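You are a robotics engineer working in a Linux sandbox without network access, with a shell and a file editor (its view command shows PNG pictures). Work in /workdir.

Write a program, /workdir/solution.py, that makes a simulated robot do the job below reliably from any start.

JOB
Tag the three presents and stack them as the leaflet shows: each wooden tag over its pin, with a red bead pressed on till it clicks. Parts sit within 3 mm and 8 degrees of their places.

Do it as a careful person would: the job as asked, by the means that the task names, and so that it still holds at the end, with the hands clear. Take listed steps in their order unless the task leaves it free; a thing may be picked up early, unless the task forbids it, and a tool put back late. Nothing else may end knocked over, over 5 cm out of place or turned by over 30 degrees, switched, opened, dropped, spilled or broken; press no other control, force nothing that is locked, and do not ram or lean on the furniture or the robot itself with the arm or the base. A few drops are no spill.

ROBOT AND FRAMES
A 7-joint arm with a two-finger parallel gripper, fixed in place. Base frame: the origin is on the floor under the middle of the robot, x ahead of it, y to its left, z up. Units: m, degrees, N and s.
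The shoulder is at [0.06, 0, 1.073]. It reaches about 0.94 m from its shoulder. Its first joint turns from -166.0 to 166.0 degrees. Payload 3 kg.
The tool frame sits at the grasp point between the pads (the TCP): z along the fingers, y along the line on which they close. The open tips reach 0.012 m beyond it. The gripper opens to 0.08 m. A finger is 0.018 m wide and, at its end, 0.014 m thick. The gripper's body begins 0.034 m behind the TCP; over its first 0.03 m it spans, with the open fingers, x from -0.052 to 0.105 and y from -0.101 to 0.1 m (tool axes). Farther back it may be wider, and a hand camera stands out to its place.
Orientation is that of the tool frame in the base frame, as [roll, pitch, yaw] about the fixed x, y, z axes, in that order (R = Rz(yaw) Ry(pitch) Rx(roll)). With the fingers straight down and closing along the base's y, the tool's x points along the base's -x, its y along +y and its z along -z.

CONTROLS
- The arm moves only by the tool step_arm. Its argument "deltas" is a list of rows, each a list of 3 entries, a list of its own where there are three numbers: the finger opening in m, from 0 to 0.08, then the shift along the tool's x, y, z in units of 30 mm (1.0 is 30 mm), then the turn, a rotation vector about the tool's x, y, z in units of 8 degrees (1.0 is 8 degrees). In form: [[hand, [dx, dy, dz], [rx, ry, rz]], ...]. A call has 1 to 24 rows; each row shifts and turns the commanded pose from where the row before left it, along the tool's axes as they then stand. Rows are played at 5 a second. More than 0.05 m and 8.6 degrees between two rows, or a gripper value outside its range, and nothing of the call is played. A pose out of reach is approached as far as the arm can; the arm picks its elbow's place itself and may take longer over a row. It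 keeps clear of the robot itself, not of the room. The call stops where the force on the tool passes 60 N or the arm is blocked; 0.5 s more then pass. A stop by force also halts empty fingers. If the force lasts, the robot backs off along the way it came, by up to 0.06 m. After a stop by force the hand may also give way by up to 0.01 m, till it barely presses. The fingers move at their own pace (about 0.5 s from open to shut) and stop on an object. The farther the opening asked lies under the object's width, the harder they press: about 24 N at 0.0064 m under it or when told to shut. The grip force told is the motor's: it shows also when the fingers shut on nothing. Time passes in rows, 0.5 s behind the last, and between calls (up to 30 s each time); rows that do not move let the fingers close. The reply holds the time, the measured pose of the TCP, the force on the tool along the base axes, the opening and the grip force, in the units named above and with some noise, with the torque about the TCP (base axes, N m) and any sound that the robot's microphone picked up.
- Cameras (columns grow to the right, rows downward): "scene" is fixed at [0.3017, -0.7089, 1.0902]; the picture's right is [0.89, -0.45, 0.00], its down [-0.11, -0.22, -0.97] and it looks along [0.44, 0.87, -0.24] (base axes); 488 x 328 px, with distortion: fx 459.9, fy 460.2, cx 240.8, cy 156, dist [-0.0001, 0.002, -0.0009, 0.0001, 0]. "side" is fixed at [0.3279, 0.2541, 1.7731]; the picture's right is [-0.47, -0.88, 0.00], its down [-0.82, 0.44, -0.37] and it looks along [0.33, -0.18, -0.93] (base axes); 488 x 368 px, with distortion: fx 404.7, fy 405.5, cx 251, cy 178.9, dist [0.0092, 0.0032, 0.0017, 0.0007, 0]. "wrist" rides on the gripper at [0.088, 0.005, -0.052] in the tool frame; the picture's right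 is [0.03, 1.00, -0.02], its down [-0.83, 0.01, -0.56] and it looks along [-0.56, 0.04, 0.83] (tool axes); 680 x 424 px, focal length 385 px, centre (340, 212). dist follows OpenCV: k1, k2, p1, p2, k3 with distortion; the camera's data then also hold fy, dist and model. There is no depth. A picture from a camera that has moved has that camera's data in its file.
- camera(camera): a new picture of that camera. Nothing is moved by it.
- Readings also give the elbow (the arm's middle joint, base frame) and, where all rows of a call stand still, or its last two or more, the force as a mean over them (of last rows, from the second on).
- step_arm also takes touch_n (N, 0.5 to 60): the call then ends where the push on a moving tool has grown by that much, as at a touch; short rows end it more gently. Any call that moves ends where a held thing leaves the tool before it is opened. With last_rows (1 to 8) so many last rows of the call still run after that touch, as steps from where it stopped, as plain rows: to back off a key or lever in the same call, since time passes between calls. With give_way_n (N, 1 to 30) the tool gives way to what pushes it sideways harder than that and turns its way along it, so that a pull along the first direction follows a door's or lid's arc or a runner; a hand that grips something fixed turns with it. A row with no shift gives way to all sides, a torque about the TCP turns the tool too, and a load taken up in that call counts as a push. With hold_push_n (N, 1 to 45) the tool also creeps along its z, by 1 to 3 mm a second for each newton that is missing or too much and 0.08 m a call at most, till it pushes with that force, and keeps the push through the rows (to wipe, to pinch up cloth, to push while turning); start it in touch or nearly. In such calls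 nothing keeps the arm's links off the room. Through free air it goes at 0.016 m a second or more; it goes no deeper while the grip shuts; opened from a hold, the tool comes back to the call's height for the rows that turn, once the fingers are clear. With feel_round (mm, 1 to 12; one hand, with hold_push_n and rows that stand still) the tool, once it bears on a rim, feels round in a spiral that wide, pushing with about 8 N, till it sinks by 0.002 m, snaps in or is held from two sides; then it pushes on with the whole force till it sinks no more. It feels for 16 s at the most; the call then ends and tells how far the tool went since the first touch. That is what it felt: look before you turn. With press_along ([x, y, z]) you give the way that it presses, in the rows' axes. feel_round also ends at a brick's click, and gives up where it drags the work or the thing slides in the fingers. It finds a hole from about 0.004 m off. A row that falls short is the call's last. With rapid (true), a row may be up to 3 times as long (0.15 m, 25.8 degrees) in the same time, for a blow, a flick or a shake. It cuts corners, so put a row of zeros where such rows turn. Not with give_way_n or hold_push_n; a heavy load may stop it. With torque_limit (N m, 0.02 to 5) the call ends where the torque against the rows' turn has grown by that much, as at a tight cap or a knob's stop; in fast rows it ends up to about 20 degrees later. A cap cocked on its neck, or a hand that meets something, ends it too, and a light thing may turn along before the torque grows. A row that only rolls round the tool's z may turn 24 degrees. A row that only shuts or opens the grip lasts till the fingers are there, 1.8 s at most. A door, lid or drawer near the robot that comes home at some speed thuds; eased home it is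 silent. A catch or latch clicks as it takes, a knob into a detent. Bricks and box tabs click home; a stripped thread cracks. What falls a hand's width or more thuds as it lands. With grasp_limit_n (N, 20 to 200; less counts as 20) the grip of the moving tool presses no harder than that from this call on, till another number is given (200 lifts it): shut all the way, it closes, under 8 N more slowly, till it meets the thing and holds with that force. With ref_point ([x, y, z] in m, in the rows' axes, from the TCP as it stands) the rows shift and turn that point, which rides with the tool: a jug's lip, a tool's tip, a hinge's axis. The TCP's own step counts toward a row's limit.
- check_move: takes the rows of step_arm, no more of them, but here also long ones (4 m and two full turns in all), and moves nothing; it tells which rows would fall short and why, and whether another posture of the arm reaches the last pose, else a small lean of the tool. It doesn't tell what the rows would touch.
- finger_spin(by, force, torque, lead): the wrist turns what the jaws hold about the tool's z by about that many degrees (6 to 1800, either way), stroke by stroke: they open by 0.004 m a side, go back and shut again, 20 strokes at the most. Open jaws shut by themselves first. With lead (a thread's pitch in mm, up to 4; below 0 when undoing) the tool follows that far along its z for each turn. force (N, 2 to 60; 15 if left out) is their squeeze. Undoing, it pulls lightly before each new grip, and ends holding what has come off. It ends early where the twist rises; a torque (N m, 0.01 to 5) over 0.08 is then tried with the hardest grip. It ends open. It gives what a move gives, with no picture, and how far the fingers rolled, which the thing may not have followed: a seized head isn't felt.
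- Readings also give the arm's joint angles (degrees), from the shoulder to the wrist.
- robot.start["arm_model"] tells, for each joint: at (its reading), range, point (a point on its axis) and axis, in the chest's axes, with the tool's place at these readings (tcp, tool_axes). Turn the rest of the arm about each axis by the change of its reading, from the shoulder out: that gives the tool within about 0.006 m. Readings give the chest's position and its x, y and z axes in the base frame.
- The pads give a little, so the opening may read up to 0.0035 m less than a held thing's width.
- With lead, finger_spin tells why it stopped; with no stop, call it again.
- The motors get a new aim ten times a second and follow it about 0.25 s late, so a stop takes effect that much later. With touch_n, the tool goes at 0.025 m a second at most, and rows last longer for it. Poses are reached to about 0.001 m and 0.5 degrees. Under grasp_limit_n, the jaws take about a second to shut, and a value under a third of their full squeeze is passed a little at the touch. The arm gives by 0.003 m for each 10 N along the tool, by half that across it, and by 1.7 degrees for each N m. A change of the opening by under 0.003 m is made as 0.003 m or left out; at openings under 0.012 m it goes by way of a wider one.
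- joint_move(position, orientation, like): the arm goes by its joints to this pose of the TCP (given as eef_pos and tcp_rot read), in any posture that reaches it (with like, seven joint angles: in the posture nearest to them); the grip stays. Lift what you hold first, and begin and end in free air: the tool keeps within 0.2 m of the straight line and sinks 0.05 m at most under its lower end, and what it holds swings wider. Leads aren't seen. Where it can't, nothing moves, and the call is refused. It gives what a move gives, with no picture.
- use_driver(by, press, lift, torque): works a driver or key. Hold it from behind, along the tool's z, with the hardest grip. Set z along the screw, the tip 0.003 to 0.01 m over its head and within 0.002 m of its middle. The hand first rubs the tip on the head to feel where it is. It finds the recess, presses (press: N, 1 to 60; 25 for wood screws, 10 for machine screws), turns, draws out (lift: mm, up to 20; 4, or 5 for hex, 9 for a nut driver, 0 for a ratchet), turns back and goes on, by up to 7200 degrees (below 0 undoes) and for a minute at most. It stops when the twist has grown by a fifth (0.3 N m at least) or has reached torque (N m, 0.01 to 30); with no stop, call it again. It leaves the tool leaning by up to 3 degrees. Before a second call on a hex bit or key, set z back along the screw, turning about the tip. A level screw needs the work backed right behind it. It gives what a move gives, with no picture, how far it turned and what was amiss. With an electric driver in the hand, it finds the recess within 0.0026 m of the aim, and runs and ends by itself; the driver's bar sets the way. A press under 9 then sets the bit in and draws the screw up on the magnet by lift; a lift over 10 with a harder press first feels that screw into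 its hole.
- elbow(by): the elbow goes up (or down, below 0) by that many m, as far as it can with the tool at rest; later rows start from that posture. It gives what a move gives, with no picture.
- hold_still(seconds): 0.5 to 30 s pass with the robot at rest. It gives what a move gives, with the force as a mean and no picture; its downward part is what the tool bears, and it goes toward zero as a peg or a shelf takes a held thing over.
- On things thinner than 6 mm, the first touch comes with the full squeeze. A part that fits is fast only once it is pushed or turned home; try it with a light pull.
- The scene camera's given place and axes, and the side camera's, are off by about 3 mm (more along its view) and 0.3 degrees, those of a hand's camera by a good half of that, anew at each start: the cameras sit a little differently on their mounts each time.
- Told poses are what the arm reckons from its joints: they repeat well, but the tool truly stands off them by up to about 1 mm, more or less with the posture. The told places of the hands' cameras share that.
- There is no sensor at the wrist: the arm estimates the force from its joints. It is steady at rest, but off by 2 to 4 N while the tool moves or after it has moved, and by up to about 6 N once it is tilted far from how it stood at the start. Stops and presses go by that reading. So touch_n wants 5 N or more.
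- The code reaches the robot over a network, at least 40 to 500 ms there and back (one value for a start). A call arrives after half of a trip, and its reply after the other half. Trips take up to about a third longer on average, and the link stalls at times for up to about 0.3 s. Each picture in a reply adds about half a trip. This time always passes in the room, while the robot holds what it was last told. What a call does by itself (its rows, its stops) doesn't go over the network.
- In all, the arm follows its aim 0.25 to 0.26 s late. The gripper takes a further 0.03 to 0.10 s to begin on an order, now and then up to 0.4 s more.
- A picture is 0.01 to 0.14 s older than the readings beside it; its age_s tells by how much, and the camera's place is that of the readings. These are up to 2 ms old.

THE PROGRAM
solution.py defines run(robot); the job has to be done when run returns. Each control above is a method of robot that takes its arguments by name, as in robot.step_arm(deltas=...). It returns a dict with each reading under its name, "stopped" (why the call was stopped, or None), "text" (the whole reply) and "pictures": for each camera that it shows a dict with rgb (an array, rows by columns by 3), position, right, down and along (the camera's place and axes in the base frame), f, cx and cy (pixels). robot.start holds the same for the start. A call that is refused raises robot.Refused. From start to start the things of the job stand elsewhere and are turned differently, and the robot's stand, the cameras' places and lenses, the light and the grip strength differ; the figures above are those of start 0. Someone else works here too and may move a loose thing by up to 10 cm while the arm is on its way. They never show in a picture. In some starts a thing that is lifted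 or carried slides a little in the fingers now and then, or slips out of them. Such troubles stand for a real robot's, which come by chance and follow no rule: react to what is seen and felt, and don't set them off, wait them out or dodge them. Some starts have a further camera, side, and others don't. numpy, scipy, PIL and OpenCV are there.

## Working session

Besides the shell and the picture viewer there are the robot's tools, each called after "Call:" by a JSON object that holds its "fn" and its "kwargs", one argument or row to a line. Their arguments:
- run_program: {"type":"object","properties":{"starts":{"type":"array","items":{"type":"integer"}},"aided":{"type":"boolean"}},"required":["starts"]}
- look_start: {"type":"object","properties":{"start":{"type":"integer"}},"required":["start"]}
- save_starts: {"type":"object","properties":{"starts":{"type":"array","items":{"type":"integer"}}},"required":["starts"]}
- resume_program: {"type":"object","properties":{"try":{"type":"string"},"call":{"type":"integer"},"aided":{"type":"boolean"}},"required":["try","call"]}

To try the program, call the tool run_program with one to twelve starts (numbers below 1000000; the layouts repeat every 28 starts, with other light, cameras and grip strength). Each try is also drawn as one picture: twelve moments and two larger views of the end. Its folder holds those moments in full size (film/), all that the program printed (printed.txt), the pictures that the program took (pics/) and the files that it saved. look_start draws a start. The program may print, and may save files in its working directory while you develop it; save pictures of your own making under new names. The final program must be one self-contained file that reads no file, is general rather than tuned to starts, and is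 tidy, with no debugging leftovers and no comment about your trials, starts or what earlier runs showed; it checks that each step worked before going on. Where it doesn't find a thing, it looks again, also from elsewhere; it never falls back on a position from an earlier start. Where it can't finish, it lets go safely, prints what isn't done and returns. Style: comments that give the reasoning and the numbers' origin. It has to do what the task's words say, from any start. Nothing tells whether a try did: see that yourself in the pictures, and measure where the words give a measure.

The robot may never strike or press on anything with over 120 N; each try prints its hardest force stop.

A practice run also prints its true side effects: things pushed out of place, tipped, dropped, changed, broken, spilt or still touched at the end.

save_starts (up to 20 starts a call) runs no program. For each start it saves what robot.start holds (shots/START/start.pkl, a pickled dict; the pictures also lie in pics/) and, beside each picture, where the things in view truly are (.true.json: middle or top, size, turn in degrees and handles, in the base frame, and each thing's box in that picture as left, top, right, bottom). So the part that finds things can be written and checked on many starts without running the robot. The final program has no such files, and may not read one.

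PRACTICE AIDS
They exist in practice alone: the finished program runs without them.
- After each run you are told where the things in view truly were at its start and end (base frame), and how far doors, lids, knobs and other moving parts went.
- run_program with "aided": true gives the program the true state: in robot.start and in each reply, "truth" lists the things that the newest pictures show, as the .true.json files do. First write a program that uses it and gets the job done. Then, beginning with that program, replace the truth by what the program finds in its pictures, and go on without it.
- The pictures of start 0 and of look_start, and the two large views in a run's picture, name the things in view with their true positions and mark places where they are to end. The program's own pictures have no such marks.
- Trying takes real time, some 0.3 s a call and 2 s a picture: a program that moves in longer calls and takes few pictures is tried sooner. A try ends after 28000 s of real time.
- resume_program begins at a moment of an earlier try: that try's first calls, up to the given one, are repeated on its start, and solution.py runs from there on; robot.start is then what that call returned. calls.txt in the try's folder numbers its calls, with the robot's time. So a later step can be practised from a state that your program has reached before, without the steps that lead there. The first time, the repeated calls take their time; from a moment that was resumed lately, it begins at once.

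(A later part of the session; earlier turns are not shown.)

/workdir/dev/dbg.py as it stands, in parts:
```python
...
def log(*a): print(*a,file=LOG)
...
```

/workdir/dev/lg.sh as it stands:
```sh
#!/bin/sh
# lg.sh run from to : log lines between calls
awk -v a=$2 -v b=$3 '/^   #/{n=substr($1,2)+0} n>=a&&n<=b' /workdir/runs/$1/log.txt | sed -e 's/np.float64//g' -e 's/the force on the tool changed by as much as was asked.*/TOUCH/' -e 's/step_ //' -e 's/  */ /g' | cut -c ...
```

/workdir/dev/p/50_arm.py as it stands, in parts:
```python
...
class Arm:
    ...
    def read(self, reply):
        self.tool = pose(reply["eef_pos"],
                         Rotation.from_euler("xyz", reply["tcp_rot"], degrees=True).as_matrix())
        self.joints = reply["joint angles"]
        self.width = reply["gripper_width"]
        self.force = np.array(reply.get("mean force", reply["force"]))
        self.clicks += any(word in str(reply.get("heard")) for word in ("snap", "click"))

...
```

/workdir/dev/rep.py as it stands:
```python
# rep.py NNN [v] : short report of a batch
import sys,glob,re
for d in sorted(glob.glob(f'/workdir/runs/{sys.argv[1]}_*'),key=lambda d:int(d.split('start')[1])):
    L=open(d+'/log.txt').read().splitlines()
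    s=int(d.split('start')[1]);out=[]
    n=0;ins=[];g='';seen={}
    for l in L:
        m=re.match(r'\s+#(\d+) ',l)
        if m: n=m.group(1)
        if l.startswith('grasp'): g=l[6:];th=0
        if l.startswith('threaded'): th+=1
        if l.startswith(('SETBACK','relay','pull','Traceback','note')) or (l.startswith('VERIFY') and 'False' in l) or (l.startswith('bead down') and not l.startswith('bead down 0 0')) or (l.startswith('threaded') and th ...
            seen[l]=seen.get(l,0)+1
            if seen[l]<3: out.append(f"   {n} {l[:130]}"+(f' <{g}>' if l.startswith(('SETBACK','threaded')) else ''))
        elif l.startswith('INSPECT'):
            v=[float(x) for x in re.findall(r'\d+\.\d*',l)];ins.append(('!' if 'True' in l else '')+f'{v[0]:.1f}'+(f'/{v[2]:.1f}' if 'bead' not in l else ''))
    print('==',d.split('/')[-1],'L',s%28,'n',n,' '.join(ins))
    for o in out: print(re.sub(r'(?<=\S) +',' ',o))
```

View /workdir/start0/pics/000_side.png

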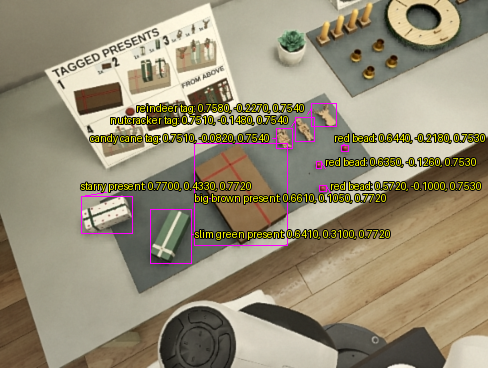

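Call:
{"fn": "run_program", "kwargs": {
  "starts": [200,201,202,203,204,205,206,207,208,209,210,211]
}}

```text
start 200: the program ran to its end; ended at 518 s after 330 calls; force stops 0; side effects: none; picture: runs/021_start200/film.png
truly, at the start (base frame, m): big brown present middle [0.473, 0.604, 0.78], turned 165.0 degrees; slim green present middle [0.309, 0.665, 0.78], turned 163.0 degrees; starry present middle [0.207, 0.83, 0.78], turned 75.0 degrees; reindeer tag middle [0.738, 0.442, 0.762], turned -47.0 degrees; nutcracker tag middle [0.672, 0.486, 0.762], turned -19.0 degrees; candy cane tag middle [0.616, 0.518, 0.762], turned 142.0 degrees; red bead middle [0.677, 0.314, 0.761], turned -110.0 degrees; red bead middle [0.551, 0.365, 0.761], turned 20.0 degrees; red bead middle [0.578, 0.378, 0.761], turned 58.0 degrees
truly, at the end (base frame, m): big brown present middle [0.444, 0.621, 0.78], turned 166.0 degrees; slim green present middle [0.441, 0.621, 0.822], turned 166.0 degrees; starry present middle [0.364, 0.642, 0.822], turned 165.0 degrees; reindeer tag middle [0.512, 0.6, 0.797], turned 166.0 degrees; nutcracker tag middle [0.441, 0.619, 0.838], turned 166.0 degrees; candy cane tag middle [0.363, 0.638, 0.838], turned 165.0 degrees; red bead middle [0.356, 0.609, 0.848], turned 48.0 degrees; red bead middle [0.432, 0.582, 0.848], turned -91.0 degrees; red bead middle [0.51, 0.587, 0.806], turned 127.0 degrees; tagging board middle [0.447, 0.555, 0.753], turned -32.0 degrees; tagging leaflet middle [0.633, 0.803, 0.878], turned -41.0 degrees
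Trying again: the starry present slipped out of the fingers.
Trying again: the starry present isn't where it was.
Done: the presents are stacked and tagged, and all three beads have clicked.
t 517.5 calls 330 pics 84 cpu 61

start 201: the program ran to its end; ended at 503 s after 259 calls; force stops 0; side effects: none; picture: runs/021_start201/film.png
truly, at the start (base frame, m): big brown present middle [0.447, 0.506, 0.78], turned 20.0 degrees; slim green present middle [0.243, 0.844, 0.771], turned -37.0 degrees; starry present middle [0.381, 0.704, 0.78], turned 180.0 degrees; reindeer tag middle [0.752, 0.305, 0.762], turned -58.0 degrees; nutcracker tag middle [0.7, 0.361, 0.762], turned 137.0 degrees; candy cane tag middle [0.653, 0.412, 0.762], turned -74.0 degrees; red bead middle [0.684, 0.258, 0.761], turned 12.0 degrees; red bead middle [0.554, 0.292, 0.761], turned 90.0 degrees; red bead middle [0.711, 0.223, 0.761], turned -76.0 degrees; tagging board middle [0.496, 0.494, 0.753], turned -46.0 degrees
truly, at the end (base frame, m): big brown present middle [0.447, 0.506, 0.78], turned 20.0 degrees; slim green present middle [0.45, 0.505, 0.821], turned 20.0 degrees; starry present middle [0.526, 0.534, 0.821], turned 19.0 degrees; reindeer tag middle [0.379, 0.485, 0.796], turned 20.0 degrees; nutcracker tag middle [0.448, 0.508, 0.838], turned 20.0 degrees; candy cane tag middle [0.525, 0.537, 0.838], turned 20.0 degrees; red bead middle [0.436, 0.543, 0.847], turned 63.0 degrees; red bead middle [0.374, 0.497, 0.806], turned 80.0 degrees; red bead middle [0.515, 0.567, 0.847], turned 41.0 degrees; tagging board middle [0.496, 0.494, 0.753], turned -46.0 degrees; tagging leaflet middle [0.739, 0.696, 0.877], turned -36.0 degrees
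Done: the presents are stacked and tagged, and all three beads have clicked.
t 503.3 calls 259 pics 57 cpu 38

start 202: the program ran to its end; ended at 551 s after 328 calls; force stops 0; side effects: none; picture: runs/021_start202/film.png
truly, at the start (base frame, m): big brown present middle [0.557, 0.556, 0.782], turned -60.0 degrees; slim green present middle [0.465, 0.452, 0.782], turned -128.0 degrees; starry present middle [0.304, 0.732, 0.782], turned 38.0 degrees; reindeer tag middle [0.793, 0.29, 0.764], turned 130.0 degrees; nutcracker tag middle [0.737, 0.354, 0.764], turned 135.0 degrees; candy cane tag middle [0.692, 0.406, 0.764], turned 107.0 degrees; red bead middle [0.584, 0.274, 0.762], turned 6.0 degrees; red bead middle [0.589, 0.305, 0.762], turned 109.0 degrees; red bead middle [0.691, 0.23, 0.762], turned -1.0 degrees
truly, at the end (base frame, m): big brown present middle [0.509, 0.581, 0.782], turned -46.0 degrees; slim green present middle [0.511, 0.578, 0.825], turned -46.0 degrees; starry present middle [0.569, 0.518, 0.825], turned -47.0 degrees; reindeer tag middle [0.461, 0.637, 0.799], turned -46.0 degrees; nutcracker tag middle [0.514, 0.582, 0.842], turned -47.0 degrees; candy cane tag middle [0.572, 0.52, 0.842], turned -45.0 degrees; red bead middle [0.542, 0.607, 0.852], turned -68.0 degrees; red bead middle [0.47, 0.647, 0.809], turned 125.0 degrees; red bead middle [0.595, 0.543, 0.852], turned 44.0 degrees; tagging board middle [0.545, 0.507, 0.754], turned -52.0 degrees; tagging leaflet middle [0.769, 0.691, 0.879], turned -51.0 degrees
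Done: the presents are stacked and tagged, and all three beads have clicked.
t 550.7 calls 328 pics 75 cpu 54

start 203: the program ran to its end; ended at 610 s after 311 calls; force stops 0; side effects: none; picture: runs/021_start203/film.png
truly, at the start (base frame, m): big brown present middle [0.507, 0.495, 0.771], turned 142.0 degrees; slim green present middle [0.342, 0.464, 0.771], turned 21.0 degrees; starry present middle [0.273, 0.681, 0.771], turned 109.0 degrees; reindeer tag middle [0.733, 0.253, 0.752], turned 121.0 degrees; nutcracker tag middle [0.686, 0.312, 0.752], turned -70.0 degrees; candy cane tag middle [0.63, 0.366, 0.752], turned 136.0 degrees; red bead middle [0.588, 0.305, 0.751], turned 16.0 degrees; red bead middle [0.511, 0.261, 0.751], turned -83.0 degrees; red bead middle [0.65, 0.245, 0.751], turned 27.0 degrees
truly, at the end (base frame, m): big brown present middle [0.507, 0.499, 0.771], turned 145.0 degrees; slim green present middle [0.504, 0.502, 0.814], turned 144.0 degrees; starry present middle [0.436, 0.549, 0.814], turned 145.0 degrees; reindeer tag middle [0.565, 0.453, 0.788], turned 145.0 degrees; nutcracker tag middle [0.502, 0.499, 0.831], turned 144.0 degrees; candy cane tag middle [0.434, 0.547, 0.831], turned 145.0 degrees; red bead middle [0.479, 0.467, 0.841], turned 14.0 degrees; red bead middle [0.558, 0.441, 0.798], turned -58.0 degrees; red bead middle [0.416, 0.52, 0.841], turned 87.0 degrees; tagging board middle [0.475, 0.453, 0.742], turned -48.0 degrees; tagging leaflet middle [0.681, 0.695, 0.867], turned -60.0 degrees
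Trying again: the starry present slipped out of the fingers.
Trying again: the red bead isn't where it was.
Done: the presents are stacked and tagged, and all three beads have clicked.
t 609.2 calls 311 pics 77 cpu 61

start 204: the program ran to its end; ended at 603 s after 376 calls; force stops 0; side effects: none; picture: runs/021_start204/film.png
truly, at the start (base frame, m): big brown present middle [0.43, 0.481, 0.784], turned -35.0 degrees; slim green present middle [0.349, 0.348, 0.784], turned -111.0 degrees; starry present middle [0.167, 0.723, 0.784], turned 77.0 degrees; reindeer tag middle [0.693, 0.299, 0.766], turned 157.0 degrees; nutcracker tag middle [0.625, 0.354, 0.766], turned 127.0 degrees; candy cane tag middle [0.567, 0.387, 0.766], turned -11.0 degrees; red bead middle [0.65, 0.217, 0.765], turned -24.0 degrees; red bead middle [0.542, 0.339, 0.765], turned 12.0 degrees; red bead middle [0.577, 0.171, 0.765], turned -156.0 degrees
truly, at the end (base frame, m): big brown present middle [0.389, 0.517, 0.784], turned -31.0 degrees; slim green present middle [0.391, 0.514, 0.827], turned -31.0 degrees; starry present middle [0.462, 0.473, 0.827], turned -31.0 degrees; reindeer tag middle [0.329, 0.558, 0.801], turned -31.0 degrees; nutcracker tag middle [0.393, 0.517, 0.844], turned -32.0 degrees; candy cane tag middle [0.463, 0.477, 0.844], turned -31.0 degrees; red bead middle [0.479, 0.503, 0.854], turned 66.0 degrees; red bead middle [0.335, 0.57, 0.811], turned 41.0 degrees; red bead middle [0.413, 0.549, 0.854], turned 83.0 degrees; tagging board middle [0.402, 0.447, 0.757], turned -37.0 degrees; tagging leaflet middle [0.521, 0.741, 0.881], turned -24.0 degrees
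Done: the presents are stacked and tagged, and all three beads have clicked.
t 602.6 calls 376 pics 88 cpu 68

start 205: the program ran to its end; ended at 682 s after 392 calls; force stops 0; side effects: none; picture: runs/021_start205/film.png
truly, at the start (base frame, m): big brown present middle [0.687, -0.264, 0.781], turned 169.0 degrees; slim green present middle [0.686, -0.061, 0.781], turned -94.0 degrees; starry present middle [0.742, 0.125, 0.781], turned 74.0 degrees; reindeer tag middle [0.695, -0.52, 0.763], turned 59.0 degrees; nutcracker tag middle [0.703, -0.447, 0.763], turned -116.0 degrees; candy cane tag middle [0.721, -0.375, 0.763], turned 69.0 degrees; red bead middle [0.555, -0.388, 0.762], turned -126.0 degrees; red bead middle [0.61, -0.486, 0.762], turned -123.0 degrees; red bead middle [0.586, -0.421, 0.762], turned -163.0 degrees; tagging board middle [0.687, -0.205, 0.754], turned -99.0 degrees
truly, at the end (base frame, m): big brown present middle [0.653, -0.228, 0.781], turned -178.0 degrees; slim green present middle [0.65, -0.229, 0.823], turned -179.0 degrees; starry present middle [0.57, -0.23, 0.823], turned -178.0 degrees; reindeer tag middle [0.725, -0.23, 0.798], turned -178.0 degrees; nutcracker tag middle [0.65, -0.233, 0.84], turned -179.0 degrees; candy cane tag middle [0.57, -0.233, 0.84], turned -178.0 degrees; red bead middle [0.727, -0.243, 0.807], turned -148.0 degrees; red bead middle [0.571, -0.265, 0.849], turned -66.0 degrees; red bead middle [0.651, -0.27, 0.849], turned -67.0 degrees; tagging board middle [0.687, -0.205, 0.754], turned -99.0 degrees; tagging leaflet middle [0.973, -0.181, 0.879], turned -99.0 degrees
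Trying again: the red bead doesn't sit right on the starry present.
Done: the presents are stacked and tagged, and all three beads have clicked.
t 682.0 calls 392 pics 89 cpu 66

start 206: the program ran to its end; ended at 411 s after 257 calls; force stops 0; side effects: none; picture: runs/021_start206/film.png
truly, at the start (base frame, m): big brown present middle [0.476, 0.52, 0.78], turned -105.0 degrees; slim green present middle [0.248, 0.655, 0.78], turned 166.0 degrees; starry present middle [0.25, 0.786, 0.78], turned -40.0 degrees; reindeer tag middle [0.723, 0.293, 0.761], turned -75.0 degrees; nutcracker tag middle [0.671, 0.354, 0.761], turned 151.0 degrees; candy cane tag middle [0.624, 0.407, 0.761], turned -82.0 degrees; red bead middle [0.642, 0.227, 0.759], turned 35.0 degrees; red bead middle [0.497, 0.302, 0.759], turned -10.0 degrees; red bead middle [0.621, 0.173, 0.759], turned 159.0 degrees
truly, at the end (base frame, m): big brown present middle [0.476, 0.519, 0.78], turned -105.0 degrees; slim green present middle [0.475, 0.515, 0.824], turned -106.0 degrees; starry present middle [0.454, 0.434, 0.824], turned -105.0 degrees; reindeer tag middle [0.5, 0.592, 0.797], turned -105.0 degrees; nutcracker tag middle [0.48, 0.513, 0.842], turned -106.0 degrees; candy cane tag middle [0.458, 0.433, 0.842], turned -105.0 degrees; red bead middle [0.517, 0.503, 0.852], turned 110.0 degrees; red bead middle [0.513, 0.589, 0.807], turned 4.0 degrees; red bead middle [0.49, 0.425, 0.852], turned -112.0 degrees; tagging board middle [0.462, 0.5, 0.751], turned -49.0 degrees; tagging leaflet middle [0.702, 0.661, 0.875], turned -55.0 degrees
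Trying again: the red bead isn't where it was.
Done: the presents are stacked and tagged, and all three beads have clicked.
t 410.7 calls 257 pics 63 cpu 36

start 207: the program ran to its end; ended at 538 s after 301 calls; force stops 0; side effects: none; picture: runs/021_start207/film.png
truly, at the start (base frame, m): big brown present middle [0.43, 0.615, 0.777], turned -37.0 degrees; slim green present middle [0.263, 0.568, 0.777], turned 45.0 degrees; starry present middle [0.153, 0.77, 0.777], turned -103.0 degrees; reindeer tag middle [0.709, 0.455, 0.759], turned 132.0 degrees; nutcracker tag middle [0.638, 0.494, 0.759], turned -19.0 degrees; candy cane tag middle [0.576, 0.534, 0.759], turned 169.0 degrees; red bead middle [0.617, 0.425, 0.758], turned 10.0 degrees; red bead middle [0.652, 0.429, 0.758], turned -31.0 degrees; red bead middle [0.553, 0.457, 0.758], turned -154.0 degrees
truly, at the end (base frame, m): big brown present middle [0.386, 0.662, 0.777], turned -30.0 degrees; slim green present middle [0.389, 0.66, 0.819], turned -31.0 degrees; starry present middle [0.458, 0.618, 0.819], turned -30.0 degrees; reindeer tag middle [0.326, 0.701, 0.793], turned -30.0 degrees; nutcracker tag middle [0.39, 0.663, 0.835], turned -31.0 degrees; candy cane tag middle [0.46, 0.622, 0.835], turned -30.0 degrees; red bead middle [0.41, 0.695, 0.845], turned 91.0 degrees; red bead middle [0.476, 0.648, 0.845], turned -11.0 degrees; red bead middle [0.331, 0.713, 0.803], turned -135.0 degrees; tagging board middle [0.412, 0.58, 0.75], turned -34.0 degrees; tagging leaflet middle [0.563, 0.878, 0.874], turned -31.0 degrees
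Done: the presents are stacked and tagged, and all three beads have clicked.
t 537.9 calls 301 pics 67 cpu 53

start 208: the program ran to its end; ended at 397 s after 241 calls; force stops 0; side effects: none; picture: runs/021_start208/film.png
truly, at the start (base frame, m): big brown present middle [0.519, 0.48, 0.774], turned 46.0 degrees; slim green present middle [0.47, 0.66, 0.774], turned -2.0 degrees; starry present middle [0.35, 0.737, 0.774], turned 80.0 degrees; reindeer tag middle [0.775, 0.232, 0.756], turned 126.0 degrees; nutcracker tag middle [0.725, 0.3, 0.756], turned 112.0 degrees; candy cane tag middle [0.674, 0.352, 0.756], turned 128.0 degrees; red bead middle [0.722, 0.16, 0.755], turned 98.0 degrees; red bead middle [0.668, 0.185, 0.755], turned 139.0 degrees; red bead middle [0.562, 0.222, 0.755], turned -100.0 degrees; tagging board middle [0.532, 0.449, 0.747], turned -52.0 degrees
truly, at the end (base frame, m): big brown present middle [0.519, 0.48, 0.774], turned 46.0 degrees; slim green present middle [0.521, 0.481, 0.817], turned 45.0 degrees; starry present middle [0.579, 0.541, 0.817], turned 46.0 degrees; reindeer tag middle [0.465, 0.43, 0.791], turned 45.0 degrees; nutcracker tag middle [0.517, 0.484, 0.834], turned 45.0 degrees; candy cane tag middle [0.576, 0.543, 0.834], turned 46.0 degrees; red bead middle [0.554, 0.566, 0.844], turned -120.0 degrees; red bead middle [0.491, 0.51, 0.844], turned -170.0 degrees; red bead middle [0.455, 0.439, 0.801], turned 162.0 degrees; tagging board middle [0.532, 0.449, 0.747], turned -52.0 degrees; tagging leaflet middle [0.766, 0.684, 0.871], turned -37.0 degrees
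Done: the presents are stacked and tagged, and all three beads have clicked.
t 396.5 calls 241 pics 55 cpu 30

start 209: the program ran to its end; ended at 1539 s after 968 calls; force stops 0; side effects: none; picture: runs/021_start209/film.png
truly, at the start (base frame, m): big brown present middle [0.439, 0.526, 0.769], turned -52.0 degrees; slim green present middle [0.242, 0.726, 0.769], turned -9.0 degrees; starry present middle [0.324, 0.647, 0.769], turned -47.0 degrees; reindeer tag middle [0.728, 0.323, 0.751], turned 130.0 degrees; nutcracker tag middle [0.667, 0.386, 0.751], turned 171.0 degrees; candy cane tag middle [0.612, 0.429, 0.751], turned -61.0 degrees; red bead middle [0.656, 0.211, 0.749], turned -132.0 degrees; red bead middle [0.505, 0.299, 0.749], turned -31.0 degrees; red bead middle [0.678, 0.288, 0.749], turned 98.0 degrees
truly, at the end (base frame, m): big brown present middle [0.449, 0.491, 0.769], turned -52.0 degrees; slim green present middle [0.451, 0.489, 0.813], turned -52.0 degrees; starry present middle [0.504, 0.423, 0.813], turned -52.0 degrees; reindeer tag middle [0.406, 0.552, 0.787], turned -52.0 degrees; nutcracker tag middle [0.454, 0.491, 0.83], turned -52.0 degrees; candy cane tag middle [0.507, 0.426, 0.83], turned -52.0 degrees; red bead middle [0.656, 0.21, 0.749], turned -132.0 degrees; red bead middle [0.416, 0.561, 0.797], turned -24.0 degrees; red bead middle [0.515, 0.482, 0.793], turned 7.0 degrees; tagging board middle [0.444, 0.498, 0.741], turned -42.0 degrees; tagging leaflet middle [0.66, 0.721, 0.865], turned -45.0 degrees
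Trying again: the red bead doesn't sit right on the green present.
Trying again: the red bead doesn't sit right on the green present.
Trying again: the red bead doesn't sit right on the green present.
Trying again: the red bead doesn't sit right on the green present.
Trying again: the red bead doesn't sit right on the green present.
Trying again: the red bead doesn't sit right on the green present.
Trying again: the red bead doesn't sit right on the green present.
Trying again: the red bead doesn't sit right on the green present.
Trying again: the red bead doesn't sit right on the green present.
Trying again: the red bead doesn't sit right on the green present.
Trying again: the red bead doesn't sit right on the green present.
Trying again: the red bead can't be gripped where it lies.
Trying again: the red bead can't be gripped where it lies.
Giving up: the red bead can't be gripped where it lies.
Not done: the red bead on the green present.
Not done: the red bead on the starry present.
t 1538.9 calls 968 pics 203 cpu 116

start 210: the program ran to its end; ended at 361 s after 225 calls; force stops 0; side effects: none; picture: runs/021_start210/film.png
truly, at the start (base frame, m): big brown present middle [0.308, 0.618, 0.785], turned -118.0 degrees; slim green present middle [0.145, 0.757, 0.785], turned 172.0 degrees; starry present middle [0.038, 0.786, 0.785], turned 147.0 degrees; reindeer tag middle [0.63, 0.512, 0.766], turned 155.0 degrees; nutcracker tag middle [0.554, 0.555, 0.766], turned 171.0 degrees; candy cane tag middle [0.482, 0.594, 0.766], turned 137.0 degrees; red bead middle [0.558, 0.407, 0.765], turned 137.0 degrees; red bead middle [0.474, 0.433, 0.765], turned 145.0 degrees; red bead middle [0.458, 0.506, 0.765], turned 60.0 degrees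; tagging board middle [0.31, 0.633, 0.756], turned -32.0 degrees
truly, at the end (base frame, m): big brown present middle [0.309, 0.618, 0.785], turned -118.0 degrees; slim green present middle [0.308, 0.614, 0.829], turned -118.0 degrees; starry present middle [0.268, 0.539, 0.829], turned -118.0 degrees; reindeer tag middle [0.348, 0.682, 0.802], turned -119.0 degrees; nutcracker tag middle [0.311, 0.613, 0.847], turned -118.0 degrees; candy cane tag middle [0.271, 0.537, 0.847], turned -118.0 degrees; red bead middle [0.3, 0.521, 0.857], turned -119.0 degrees; red bead middle [0.346, 0.594, 0.857], turned -111.0 degrees; red bead middle [0.36, 0.677, 0.813], turned 74.0 degrees; tagging board middle [0.31, 0.633, 0.756], turned -32.0 degrees; tagging leaflet middle [0.369, 0.956, 0.881], turned -29.0 degrees
Done: the presents are stacked and tagged, and all three beads have clicked.
t 360.4 calls 225 pics 55 cpu 31

start 211: the program ran to its end; ended at 390 s after 242 calls; force stops 0; side effects: none; picture: runs/021_start211/film.png
truly, at the start (base frame, m): big brown present middle [0.516, 0.485, 0.777], turned -98.0 degrees; slim green present middle [0.492, 0.759, 0.777], turned -151.0 degrees; starry present middle [0.285, 0.746, 0.777], turned 45.0 degrees; reindeer tag middle [0.819, 0.273, 0.758], turned -56.0 degrees; nutcracker tag middle [0.758, 0.341, 0.758], turned -65.0 degrees; candy cane tag middle [0.72, 0.397, 0.758], turned -52.0 degrees; red bead middle [0.749, 0.194, 0.757], turned -46.0 degrees; red bead middle [0.659, 0.322, 0.757], turned 168.0 degrees; red bead middle [0.581, 0.328, 0.757], turned -144.0 degrees
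truly, at the end (base frame, m): big brown present middle [0.516, 0.486, 0.777], turned -98.0 degrees; slim green present middle [0.516, 0.481, 0.822], turned -98.0 degrees; starry present middle [0.503, 0.395, 0.822], turned -99.0 degrees; reindeer tag middle [0.531, 0.561, 0.795], turned -98.0 degrees; nutcracker tag middle [0.52, 0.481, 0.839], turned -98.0 degrees; candy cane tag middle [0.507, 0.395, 0.839], turned -99.0 degrees; red bead middle [0.54, 0.39, 0.85], turned 70.0 degrees; red bead middle [0.559, 0.475, 0.85], turned -166.0 degrees; red bead middle [0.545, 0.56, 0.805], turned 92.0 degrees; tagging board middle [0.562, 0.5, 0.748], turned -52.0 degrees; tagging leaflet middle [0.751, 0.746, 0.872], turned -50.0 degrees
Done: the presents are stacked and tagged, and all three beads have clicked.
t 389.6 calls 242 pics 56 cpu 32
```

```bash
cd /workdir/dev && python3 rep.py 021 | cut -c1-150 | head -90; cat lq.sh; cat sv.py
```

```text
== 021_start200 L 4 n 330 0.7/0.5 !1.9/0.3 0.3/0.2 1.2/0.2 0.5/0.6 0.6/0.5 0.5/0.2 0.4/0.2 1.2/0.2 0.6/0.6
   47 relay starry present 6.3s y-43 sh0 L[ 0 -14] tw88
   71 SETBACK the starry present slipped out of the fingers <starry present 0.4s y0 sh0 L[0 0] tw-91>
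   84 SETBACK the starry present isn't where it was <starry present 0.4s y0 sh0 L[0 0] tw-91>
   114 pull [-30.31 17.5 0. ] 0.017 2646
   209 threaded None [0.92 4.41 0.69] <candy cane tag 1.5s y-15 sh6 L[0 0] tw9>
== 021_start201 L 5 n 259 1.6/0.2 0.5/0.3 0.5/0.1 0.3/0.2 0.5/0.3
   230 bead down 1.4 0 [0.12 0.22 7.93]
   235 bead down 1.4 180 [0.05 0.38 2.03]
== 021_start202 L 6 n 328 !3.2/0.0 1.1/0.1 0.8/0.3 0.4/0.1 0.7/0.0 0.6/0.4
   70 pull [-62.79 16.82 0. ] 0.031 2646
   93 pull [-33.81 9.06 0. ] 0.013 2646
   303 bead down 1.4 0 [-0.01 0.44 7.45]
   309 bead down 1.4 180 [0.35 0.31 2.15]
== 021_start203 L 7 n 311 0.9/0.3 0.7/0.1 0.7/0.2 0.5/0.1 0.8/0.1
   27 pull [ 34.64 -20. 0. ] 0.027 2646
   81 SETBACK the starry present slipped out of the fingers <starry present 0.4s y0 sh0 L[0 0] tw-54>
   113 pull [-31.82 31.82 0. ] 0.027 2646
   211 SETBACK the red bead isn't where it was <red bead 0.1s y0 sh0 L[0 0] tw56>
== 021_start204 L 8 n 376 !2.3/0.1 1.5/0.4 !2.0/0.3 0.7/0.3 0.7/0.6 0.4/0.1 1.5/0.3 0.7/0.3 0.7/0.3 0.8/0.6 0.3/0.1
   86 pull [-56.29 32.5 0. ] 0.031 2646
   109 pull [-31.82 31.82 0. ] 0.029 2646
== 021_start205 L 9 n 392 !3.2/0.1 1.0/0.1 !2.5/0.1 0.3/0.4 0.1/0.1 1.0/0.1 1.0/0.2 0.4/0.0 0.4/0.4 0.1/0.1 1.0/0.1
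   68 pull [-25. 43.3 0. ] 0.025 2646
   91 pull [-17.5 30.31 0. ] 0.015 2646
   208 bead down 1.4 0 [ 0.5 -0.52 7.76]
   212 bead down 1.4 180 [-0.08 -0.29 1.86]
   285 bead down 1.4 0 [-0.87 -0.22 1.81]
   290 VERIFY red bead False [ 10.54 2.9 150.06]
   290 SETBACK the red bead doesn't sit right on the starry present <red bead 0.1s y0 sh0 L[0 0] tw36>
   340 bead down 1.4 0 [ 0.06 -0.38 8.1 ]
   344 bead down 1.4 180 [ 0.38 -0.26 2.08]
== 021_start206 L 10 n 257 1.5/1.3 1.4/0.4 0.5/0.1 0.5/0.3 0.4/0.1
   188 bead down 1.4 0 [-0.42 0.26 6.21]
   193 bead down 1.4 180 [ 0.41 -0.44 6.61]
   196 bead down 1.4 60 [ 0.43 -0.1 1.51]
   213 SETBACK the red bead isn't where it was <red bead 0.6s y0 sh0 L[0 0] tw-47>
== 021_start207 L 11 n 301 0.9/1.3 1.0/0.0 0.5/0.3 0.6/0.0 0.3/0.3
   73 pull [-45.96 45.96 0. ] 0.03 2646
   97 pull [-30.31 17.5 0. ] 0.021 2646
   212 bead down 1.4 0 [0.06 0.32 7.83]
   215 bead down 1.4 180 [-0.14 0.59 2.03]
== 021_start208 L 12 n 241 1.0/0.3 0.3/0.1 0.4/0.1 0.4/0.1 0.7/0.3
   183 bead down 1.4 0 [0.69 0.51 7.71]
   187 bead down 1.4 180 [-0.28 0.11 1.61]
   222 bead down 1.4 0 [-0.09 0.04 7.62]
   225 bead down 1.4 180 [0.16 0.24 2.02]
== 021_start209 L 13 n 968 !2.3/0.5 !4.7/0.5 !4.0/2.2 !4.4/1.6 !2.1/1.6 !3.2/1.8 !3.8/1.1 !4.4/1.9 !4.1/1.2 !3.0/0.7
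   24 pull [ 9.06 -33.81 0. ] 0.019 2646
   181 bead down 1.4 0 [-0.03 -0.15 7.44]
   186 bead down 1.4 180 [-0.23 0.38 3.94]
   225 bead down 1.4 0 [ 0.23 -0.25 6.93]
   229 bead down 1.4 180 [-0.47 0.28 7.33]
   232 bead down 1.4 60 [ 0.13 -0.17 7.23]
   236 bead down 1.4 240 [-0.67 0.3 7.13]
   239 bead down 1.4 120 [-0.07 0.34 7.23]
   242 bead down 1.4 300 [0.83 0.49 7.13]
   245 bead down 2.7 0 [ 0.15 -0.26 1.93]
   250 VERIFY red bead False [15.42 3.01 89.15]
   250 SETBACK the red bead doesn't sit right on the green present <red bead 0.1s y0 sh0 L[0 0] tw67>
   304 bead down 1.4 0 [0.45 0.17 7.31]
   308 bead down 1.4 180 [0.33 0.29 7.59]
   311 bead down 1.4 60 [ 0.44 -0.13 5.73]
   317 bead down 1.4 240 [0.13 0.39 7.07]
   321 bead down 1.4 120 [0.63 0.63 5.67]
   324 bead down 1.4 300 [0.84 0.23 2.03]
   329 VERIFY red bead False [18.06 3.01 59.32]
   329 SETBACK the red bead doesn't sit right on the green present <red bead 1.3s y0 sh0 L[15 0] tw79>
   382 bead down 1.4 0 [-0.33 -0.67 2.47]
   387 VERIFY red bead False [21.35 3.01 29.47]
   413 bead down 1.4 0 [ 0.36 -0.11 1.66]
   418 VERIFY red bead False [13.24 3.01 1.34]
   468 bead down 1.4 0 [-0.01 -0.15 8.02]
   472 bead down 1.4 180 [ 0.08 -0.03 8.4 ]
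   477 bead down 1.4 60 [0.08 0.55 8.04]
   483 bead down 1.4 240 [ 0.28 -0.04 7.78]
   487 bead down 1.4 120 [0.18 0.21 7.48]
   492 bead down 1.4 300 [-0.02 0. 1.14]
   497 VERIFY red bead False [15.36 3.01 31.61]
   549 bead down 1.4 0 [-0.28 -0.34 2.43]
   554 VERIFY red bead False [11.44 3.01 61.67]
   603 bead down 1.4 0 [0.22 0.2 5.92]
   610 bead down 1.4 180 [0.12 0.13 7.12]
   614 bead down 1.4 60 [ 0.32 -0.12 6.22]
   618 bead down 1.4 240 [-0.28 -0.35 6.92]
   621 bead down 1.4 120 [-0.18 0.2 7.02]
   626 bead down 1.4 300 [ 0.12 -0.06 1.32]
   631 VERIFY red bead False [14.75 3.01 91.92]
   681 bead down 1.4 0 [0.25 0.42 6.4 ]
   687 bead down 1.4 180 [ 1.03 -0.16 6.08]
#!/bin/sh
/workdir/dev/lg.sh $1 $2 $3 ${4:-150} | grep -v -e " rest " | sed -e 's/q \[[^]]*\] *//' -e 's/\[\[.*//' -e "s/{'touch_n': \([0-9]*\)}/T\1/"
# sv.py run k1 k2 ... (or run:k) : pictures with the state known at the NEXT picture (suffix b: state before; r: raw; f: fittings only)
from vis import *
import sys
ims=[];ks=sys.argv[2:];z=2 if len(ks)==1 else 1;R={}
for a in ks:
    run=sys.argv[1]
    if ':' in a: s,a=a.split(':');run=run.split('_')[0]+'_start'+s
    if run not in R: R[run]=load(run)
    o,V=R[run]
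    k=int(a.rstrip('brf'));v=V[k];S=scene_at(V[min(k+(a[-1]!='b'),len(V)-1)]);im=None
    for p in S.parts:
        if p.frame is not None and a[-1] not in 'rf': im=overlay(v,p,p.frame,S.blocks([p]),z,im)
    if im is None: im=cv2.resize(np.uint8(255*(v.rgb/255)**.7),None,fx=z,fy=z)
    if a[-1]=='f':
        for b in S.board.fittings():
            c=v.project(apply(b.frame,np.array([(-1,-1,1),(1,-1,1),(1,1,1),(-1,1,1)])*b.half))
            cv2.polylines(im,[np.int32(((c+.5)*z-.5)*16)],True,(0,255,255),1,cv2.LINE_AA,4)
    ims.append(im)
sheet(ims,min(2,len(ims)),'../v/a.png',ks)
```

```bash
cd /workdir/dev && ./lq.sh 021_start209 205 252 130 | grep -v settle; echo; ./lq.sh 021_start205 268 292 130 | grep -v settle
```

```text
 #205 345.3 n=3 [417. 562.2 850.3] F [-0.5, 1.1, -1.5] w 0.0 
 #206 349.2 n=14 [665.9 268.5 871.4] F [-0.41, 0.65, -1.48] w 79.8 
 #207 pic 50
red bead is 1.0 60.0 [678.7 287.4 749.2] yaw 31.5 tilt 0.0
grasp red bead 0.1s y0 sh0 L[0 0] tw67
 #208 351.6 n=6 [678.3 287.1 785.4] F [0.4, 0.6, -0.5] w 37.7 
 #209 pic 51
red bead is 1.0 60.0 [678.3 287.6 749.2] yaw 31.5 tilt 0.0
 #210 353.4 n=4 [678.3 287.7 786.8] F [-0.7, 1.1, -0.8] w 37.7 
 #211 355.6 n=8 T8 [678.7 287.2 756.2] F [1.6, -0.1, 0.2] w 37.7 
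 #212 357.1 n=2 [678.5 287.6 756.4] F [1.65, -0.42, 0.09] w 15.8 
 #213 358.2 n=2 [678.3 287.6 776.4] F [-1.6, 0.2, -1.4] w 15.8 
 #214 pic 52
red bead is 1.0 34.0 [678.5 288.9 768.2] yaw 31.6 tilt 0.1
hold change [ 0.9 1. -1.2] yaw 0.0 tilt 0.0
 #215 361.8 n=13 [486.1 515.7 866.8] F [0.51, -0.06, -1.23] w 15.8 
 #216 pic 53
red bead is 1.0 35.0 [485.5 518.5 857.4] yaw 37.9 tilt 0.4
hold change [ 0.4 1.6 -1.2] yaw 0.0 tilt 0.0
green present is 1.0 170.0 [451.7 488.5 829.2] yaw -51.9 tilt 0.0
 #217 363.6 n=4 [486. 511.7 860.9] F [-1.2, 2.0, 0.7] w 15.8 
 #218 365.1 n=4 [486. 511.4 860.6] F [-0.3, 2.0, -0.3] w 15.8 
 #219 366.5 n=4 [485.8 511.8 860.6] F [0.1, 1.4, -0.1] w 15.8 
 #220 368.7 n=9 T5 [485.7 511.6 855.9] F [-0.8, 0.1, 0.3] w 15.8 stopped in row 7: TOU
bead down 0 0 [-0.27 -0.43 7.23]
 #221 369.5 n=1 [485.7 511.6 860. ] F [0.4, -0.6, -2.1] w 15.8 
 #222 371.0 n=4 [485.8 510.9 860.5] F [-0.3, 0.4, -0.6] w 15.8 
 #223 372.5 n=4 [486.5 510.8 860.3] F [-0.6, 0.9, -1.4] w 15.8 
 #224 373.9 n=4 [486.5 510.6 860.4] F [-1.3, -0.3, -1.5] w 15.8 
 #225 375.9 n=9 T5 [486.4 510.4 855.6] F [0.4, 0.0, -0.2] w 15.8 stopped in row 7: TOU
bead down 1.4 0 [ 0.23 -0.25 6.93]
 #226 376.7 n=1 [486.7 510.6 860.3] F [-1.0, 0.2, -0.8] w 15.8 
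 #227 378.2 n=4 [485.3 513.4 860.7] F [-0.4, 0.1, 0.0] w 15.8 
 #228 379.6 n=4 [485.5 513.4 860.8] F [-0.9, 1.0, -0.6] w 15.8 
 #229 381.5 n=9 T5 [485.3 513.7 856. ] F [-0.4, -0.4, 1.4] w 15.8 stopped in row 6: TOU
bead down 1.4 180 [-0.47 0.28 7.33]
 #230 382.4 n=1 [485.4 513.5 859.8] F [0.4, 0.0, -1.8] w 15.8 
 #231 383.9 n=4 [485.1 511. 860.9] F [0.1, 1.0, -0.6] w 15.8 
 #232 386.1 n=9 T5 [485. 511. 855.9] F [-0.1, -0.6, 0.6] w 15.8 stopped in row 8: TOUC
bead down 1.4 60 [ 0.13 -0.17 7.23]
 #233 386.9 n=1 [485. 511.1 860.4] F [0.5, -0.6, -1.8] w 15.8 
 #234 388.4 n=4 [487.6 513.1 860.4] F [0.0, 0.9, 0.0] w 15.8 
 #235 389.8 n=4 [486.8 512.8 860.4] F [0.4, 0.2, -0.4] w 15.8 
 #236 392.0 n=9 T5 [486.4 513.2 855.8] F [-0.3, 0.0, 0.9] w 15.8 stopped in row 7: TOU
bead down 1.4 240 [-0.67 0.3 7.13]
 #237 392.8 n=1 [486.9 512.5 860.4] F [0.5, -0.1, -1.7] w 15.8 
 #238 394.3 n=4 [484.6 512.9 860.4] F [-1.2, 0.0, -1.8] w 15.8 
 #239 396.2 n=9 T5 [484.6 512.9 855.9] F [0.2, -0.9, 0.8] w 15.8 stopped in row 6: TOU
bead down 1.4 120 [-0.07 0.34 7.23]
 #240 397.0 n=1 [484.3 512.8 860.4] F [-0.3, -0.1, -2.4] w 15.8 
 #241 398.5 n=4 [487.6 511.6 860.6] F [-1.0, 0.8, 0.3] w 15.8 
 #242 400.9 n=9 T5 [488.1 512. 855.8] F [-0.7, -0.7, 0.5] w 15.8 stopped in row 8: TOU
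bead down 1.4 300 [0.83 0.49 7.13]
 #243 401.7 n=1 [488. 511.5 860.5] F [-1.7, 0.9, -2.8] w 15.8 
 #244 403.2 n=4 [486.2 509.2 860.2] F [-1.1, 0.8, 0.2] w 15.8 
 #245 405.4 n=8 T5 [486.5 509.1 850.6] F [1.0, 0.7, 0.3] w 15.8 
bead down 2.7 0 [ 0.15 -0.26 1.93]
 #246 406.7 n=2 [486.4 509.2 850.6] F [0.84, -0.67, 0.45] w 24.8 
 #247 408.0 n=3 [486. 509. 881.] F [0.8, -0.1, -2.0] w 24.8 
 #248 408.8 n=1 [486.1 509.2 912.8] F [1.5, -0.4, -0.9] w 24.8 
 #249 410.9 n=5 [475.3 502.8 945.6] F [0.84, -0.58, -0.6] w 80.0 
 #250 pic 54
green present is 0.943 229.0 [453. 490.8 829.2] yaw -51.3 tilt 0.0
red bead fit 0.25 60.0 [483.1 508.7 840.9] yaw 37.9 tilt 0.2 True 
red bead fit 0.25 60.0 [483.1 508.7 840.9] yaw 37.9 tilt 0.2 True 
red bead fit 1.0 60.0 [492.5 503.8 835.5] yaw 37.9 tilt 0.2 True 
red bead fit 1.0 60.0 [492.5 503.8 835.5] yaw 37.9 tilt 0.2 True 
red bead fit 1.0 60.0 [492.5 503.8 835.5] yaw 37.9 tilt 0.2 True 
red bead is 1.0 60.0 [492.5 503.4 836.2] yaw 37.9 tilt 0.2
VERIFY red bead False [15.42 3.01 89.15]
SETBACK the red bead doesn't sit right on the green present
 #251 412.7 n=2 [475.5 502.5 965. ] F [1.1, -0.1, -2.3] w 80.0 
 #252 415.6 n=11 [407.1 476.4 973.9] F [1.56, 0.23, -0.55] w 80.0 

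 #268 pic 62
red bead is 1.0 60.0 [ 610.3 -487. 761.3] yaw -35.9 tilt 0.0
 #269 477.3 n=4 [ 610.2 -486.9 798.5] F [-0.3, -1.0, -0.9] w 37.4 
 #270 479.7 n=8 T8 [ 610.4 -487.2 769.4] F [-1.7, -1.9, -0.1] w 37.4 
 #271 481.2 n=2 [ 610.2 -487.1 769. ] F [-1.37, -2.08, 0.03] w 14.8 
 #272 482.4 n=2 [ 610.2 -487. 788.9] F [-2.1, -0.6, -0.9] w 14.8 
 #273 pic 63
red bead is 1.0 34.0 [ 610.3 -487.3 780.6] yaw -36.0 tilt 0.2
hold change [ 0.3 -0.1 -1. ] yaw 0.0 tilt 0.0
 #274 486.0 n=12 [ 570.1 -265.2 877.1] F [-1.05, -0.02, -0.93] w 14.8 
 #275 pic 64
red bead is 1.0 34.0 [ 571.3 -263.1 867.6] yaw 31.4 tilt 0.1
hold change [ 1.9 1.3 -1.2] yaw 0.0 tilt 0.0
starry present is 0.959 171.0 [ 570.3 -230.7 838.8] yaw -178.6 tilt 0.0
 #276 488.2 n=4 [ 570.1 -266.5 869.5] F [-1.6, 0.3, 0.2] w 14.8 
 #277 489.7 n=4 [ 570. -268. 868.6] F [-1.6, 0.2, 0.6] w 14.8 
 #278 491.3 n=4 [ 569.6 -267.3 870.2] F [-0.6, -0.1, 1.4] w 14.8 
 #279 493.8 n=9 T5 [ 570.1 -267.4 864.8] F [-0.7, 0.9, 1.0] w 14.5 stopped in row 9
bead down 0 0 [0.16 0.05 6.91]
 #280 494.7 n=1 [ 570. -267.3 869.3] F [0.6, 0.7, -1.6] w 14.5 
 #281 496.2 n=4 [ 568.6 -269.1 869.1] F [0.7, 0.2, -0.7] w 14.5 
 #282 497.8 n=4 [ 569.3 -268.2 869.2] F [0.6, -0.8, -1.0] w 14.5 
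 #283 499.3 n=4 [ 570.1 -268.8 869.6] F [-0.4, -1.1, -0.2] w 14.5 
 #284 500.9 n=4 [ 568.8 -268.7 869.1] F [0.1, -0.4, -0.6] w 14.5 
 #285 503.2 n=8 T5 [ 568.4 -268.9 859.7] F [-0.7, 0.0, -1.4] w 14.5 
bead down 1.4 0 [-0.87 -0.22 1.81]
 #286 505.0 n=2 [ 568.4 -268.9 859.8] F [-0.58, 0.21, -1.36] w 23.5 
 #287 506.4 n=3 [ 568.9 -268.1 889.8] F [1.2, 0.6, -2.1] w 23.5 
 #288 507.4 n=1 [ 569. -269. 920.9] F [-2.2, -1.9, -2.9] w 23.5 
 #289 509.5 n=5 [ 568.2 -276.8 952.8] F [-0.64, 0.43, -1.89] w 80.0 
 #290 pic 65
starry present is 0.941 214.0 [ 571.4 -228.8 838.8] yaw -178.5 tilt 0.0
red bead fit 0.219 60.0 [ 568.8 -267.4 850.3] yaw 31.4 tilt 0.1 True 
red bead fit 0.219 60.0 [ 568.8 -267.4 850.3] yaw 31.4 tilt 0.1 True 
red bead fit 0.933 60.0 [ 565.5 -271.2 845.2] yaw 31.4 tilt 0.1 True 
red bead fit 0.933 60.0 [ 565.5 -271.2 845.2] yaw 31.4 tilt 0.1 True 
red bead fit 0.933 60.0 [ 565.5 -271.2 845.2] yaw 31.4 tilt 0.1 True 
red bead is 0.933 60.0 [ 565.4 -271.4 845.5] yaw 31.4 tilt 0.1
VERIFY red bead False [ 10.54 2.9 150.06]
SETBACK the red bead doesn't sit right on the starry present
 #291 511.5 n=2 [ 568.2 -276.6 972.5] F [-1.4, 0.6, -2.6] w 80.0 
 #292 513.9 n=8 [ 659.9 -272.5 981.2] F [-2.26, 0.44, -2.06] w 80.0 
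```

```bash
cd /workdir/dev && cat > hc.py <<'EOF'
import sys,glob,re,numpy as np
np.set_printoptions(precision=2,suppress=True,linewidth=150)
for b in sys.argv[1:]:
    A={0:[],1:[]};hops=[]
    for d in glob.glob(f'../runs/{b}_*'):
        if d.endswith('209'): continue
        L=open(d+'/log.txt').read().splitlines();k=None
        for l in L:
            if l.startswith(('grasp','relay')): k=0 if 'bead' in l else None
            if l.startswith('hold change') and k is not None:
                v=[float(x) for x in re.findall(r'-?\d+\.\d*',l)[:3]]
                if k<2: A[k].append([np.hypot(*v[:2]),v[2]])
                k+=1
            if l.startswith('bead down 0 0'): hops.append(0)
            elif l.startswith('bead down'): hops[-1]+=1
    print(b,[(len(a),np.mean(a,0),np.std(a,0),np.abs(a).max(0)) for a in A.values()],np.bincount(hops))
EOF
python3 hc.py 016 017 018 019 021; python3 sv.py 021_start209 52 53 205:63 205:64; cat tb4.py | head -40
```

```text
from vis import *
import sys
QUIET[0]=1
D=pickle.load(open('beads.pkl','rb'))
def mk(rec):
    v=View(rec['pic'],pose(rec['p'],rec['R']),rec['w'],Optics());v.rec=rec;return v,scene_at(v)
M=[(n,k,*mk(r),c) for n,k,r,c in D if k!='hand' or r['w']<.02]
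M=[m for i,m in enumerate(M) if 'tag' in m[1] or i%2==0]
def L(off,lo,k,cap):
    def f(profile):
        r=np.minimum(np.log((profile[...,0]+off)/(profile[...,1]+off)),cap)
        return k*(-ndimage.gaussian_filter1d(r,1.4,axis=1,order=1,mode='nearest')-lo)
    return staticmethod(f)
for a in eval(sys.argv[1]):
    if a: Bead.likeness=L(*a)
    R={};rng=np.random.default_rng(0);ims=[];lab=[]
    for n,kind,v,S,c in M:
        p=S.beads[0];S.parts=S.parts[:7];p.MIN_SCORE=0;o=[]
        for amp in (.0005,.004):
            p.frame=pose(c+rot(UP*rng.uniform(0,360))@(amp,0,0));f=S.best_fit(p,v,[p.frame])
            o+=[f.score if f else 0,norm(v.project(f.frame[:3,3])-v.project(c))*norm(c-v.camera[:3,3])/v.f*1e3 if f else 9]
            if amp<.001 and f: c=f.frame[:3,3]
        R.setdefault(kind,[]).append(o)
        if f and o[3]>.7 and o[2]>.68 and len(ims)<24: ims.append(overlay(v,p,f.frame,S.blocks(S.beads),2)[50:230,50:230]);lab.append(n)
    print(a)
    for k,r in R.items(): r=np.array(r);w=r[:,3]>.7;print('   ',k,len(r),'score',np.percentile(r[:,0],[0,3,10,50]),'err',np.percentile(r[:,1],[50,100]),'lost',w.sum(),'scores',np.sort(r[w,2])[::-1][:8])
if ims: sheet(ims,8,'../v/a.png',lab)Traceback (most recent call last):
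  File "/workdir/dev/hc.py", line 7, in <module>
    L=open(d+'/log.txt').read().splitlines();k=None
      ~~~~^^^^^^^^^^^^^^
FileNotFoundError: [Errno 2] No such file or directory: '../runs/016_start5/log.txt'
```

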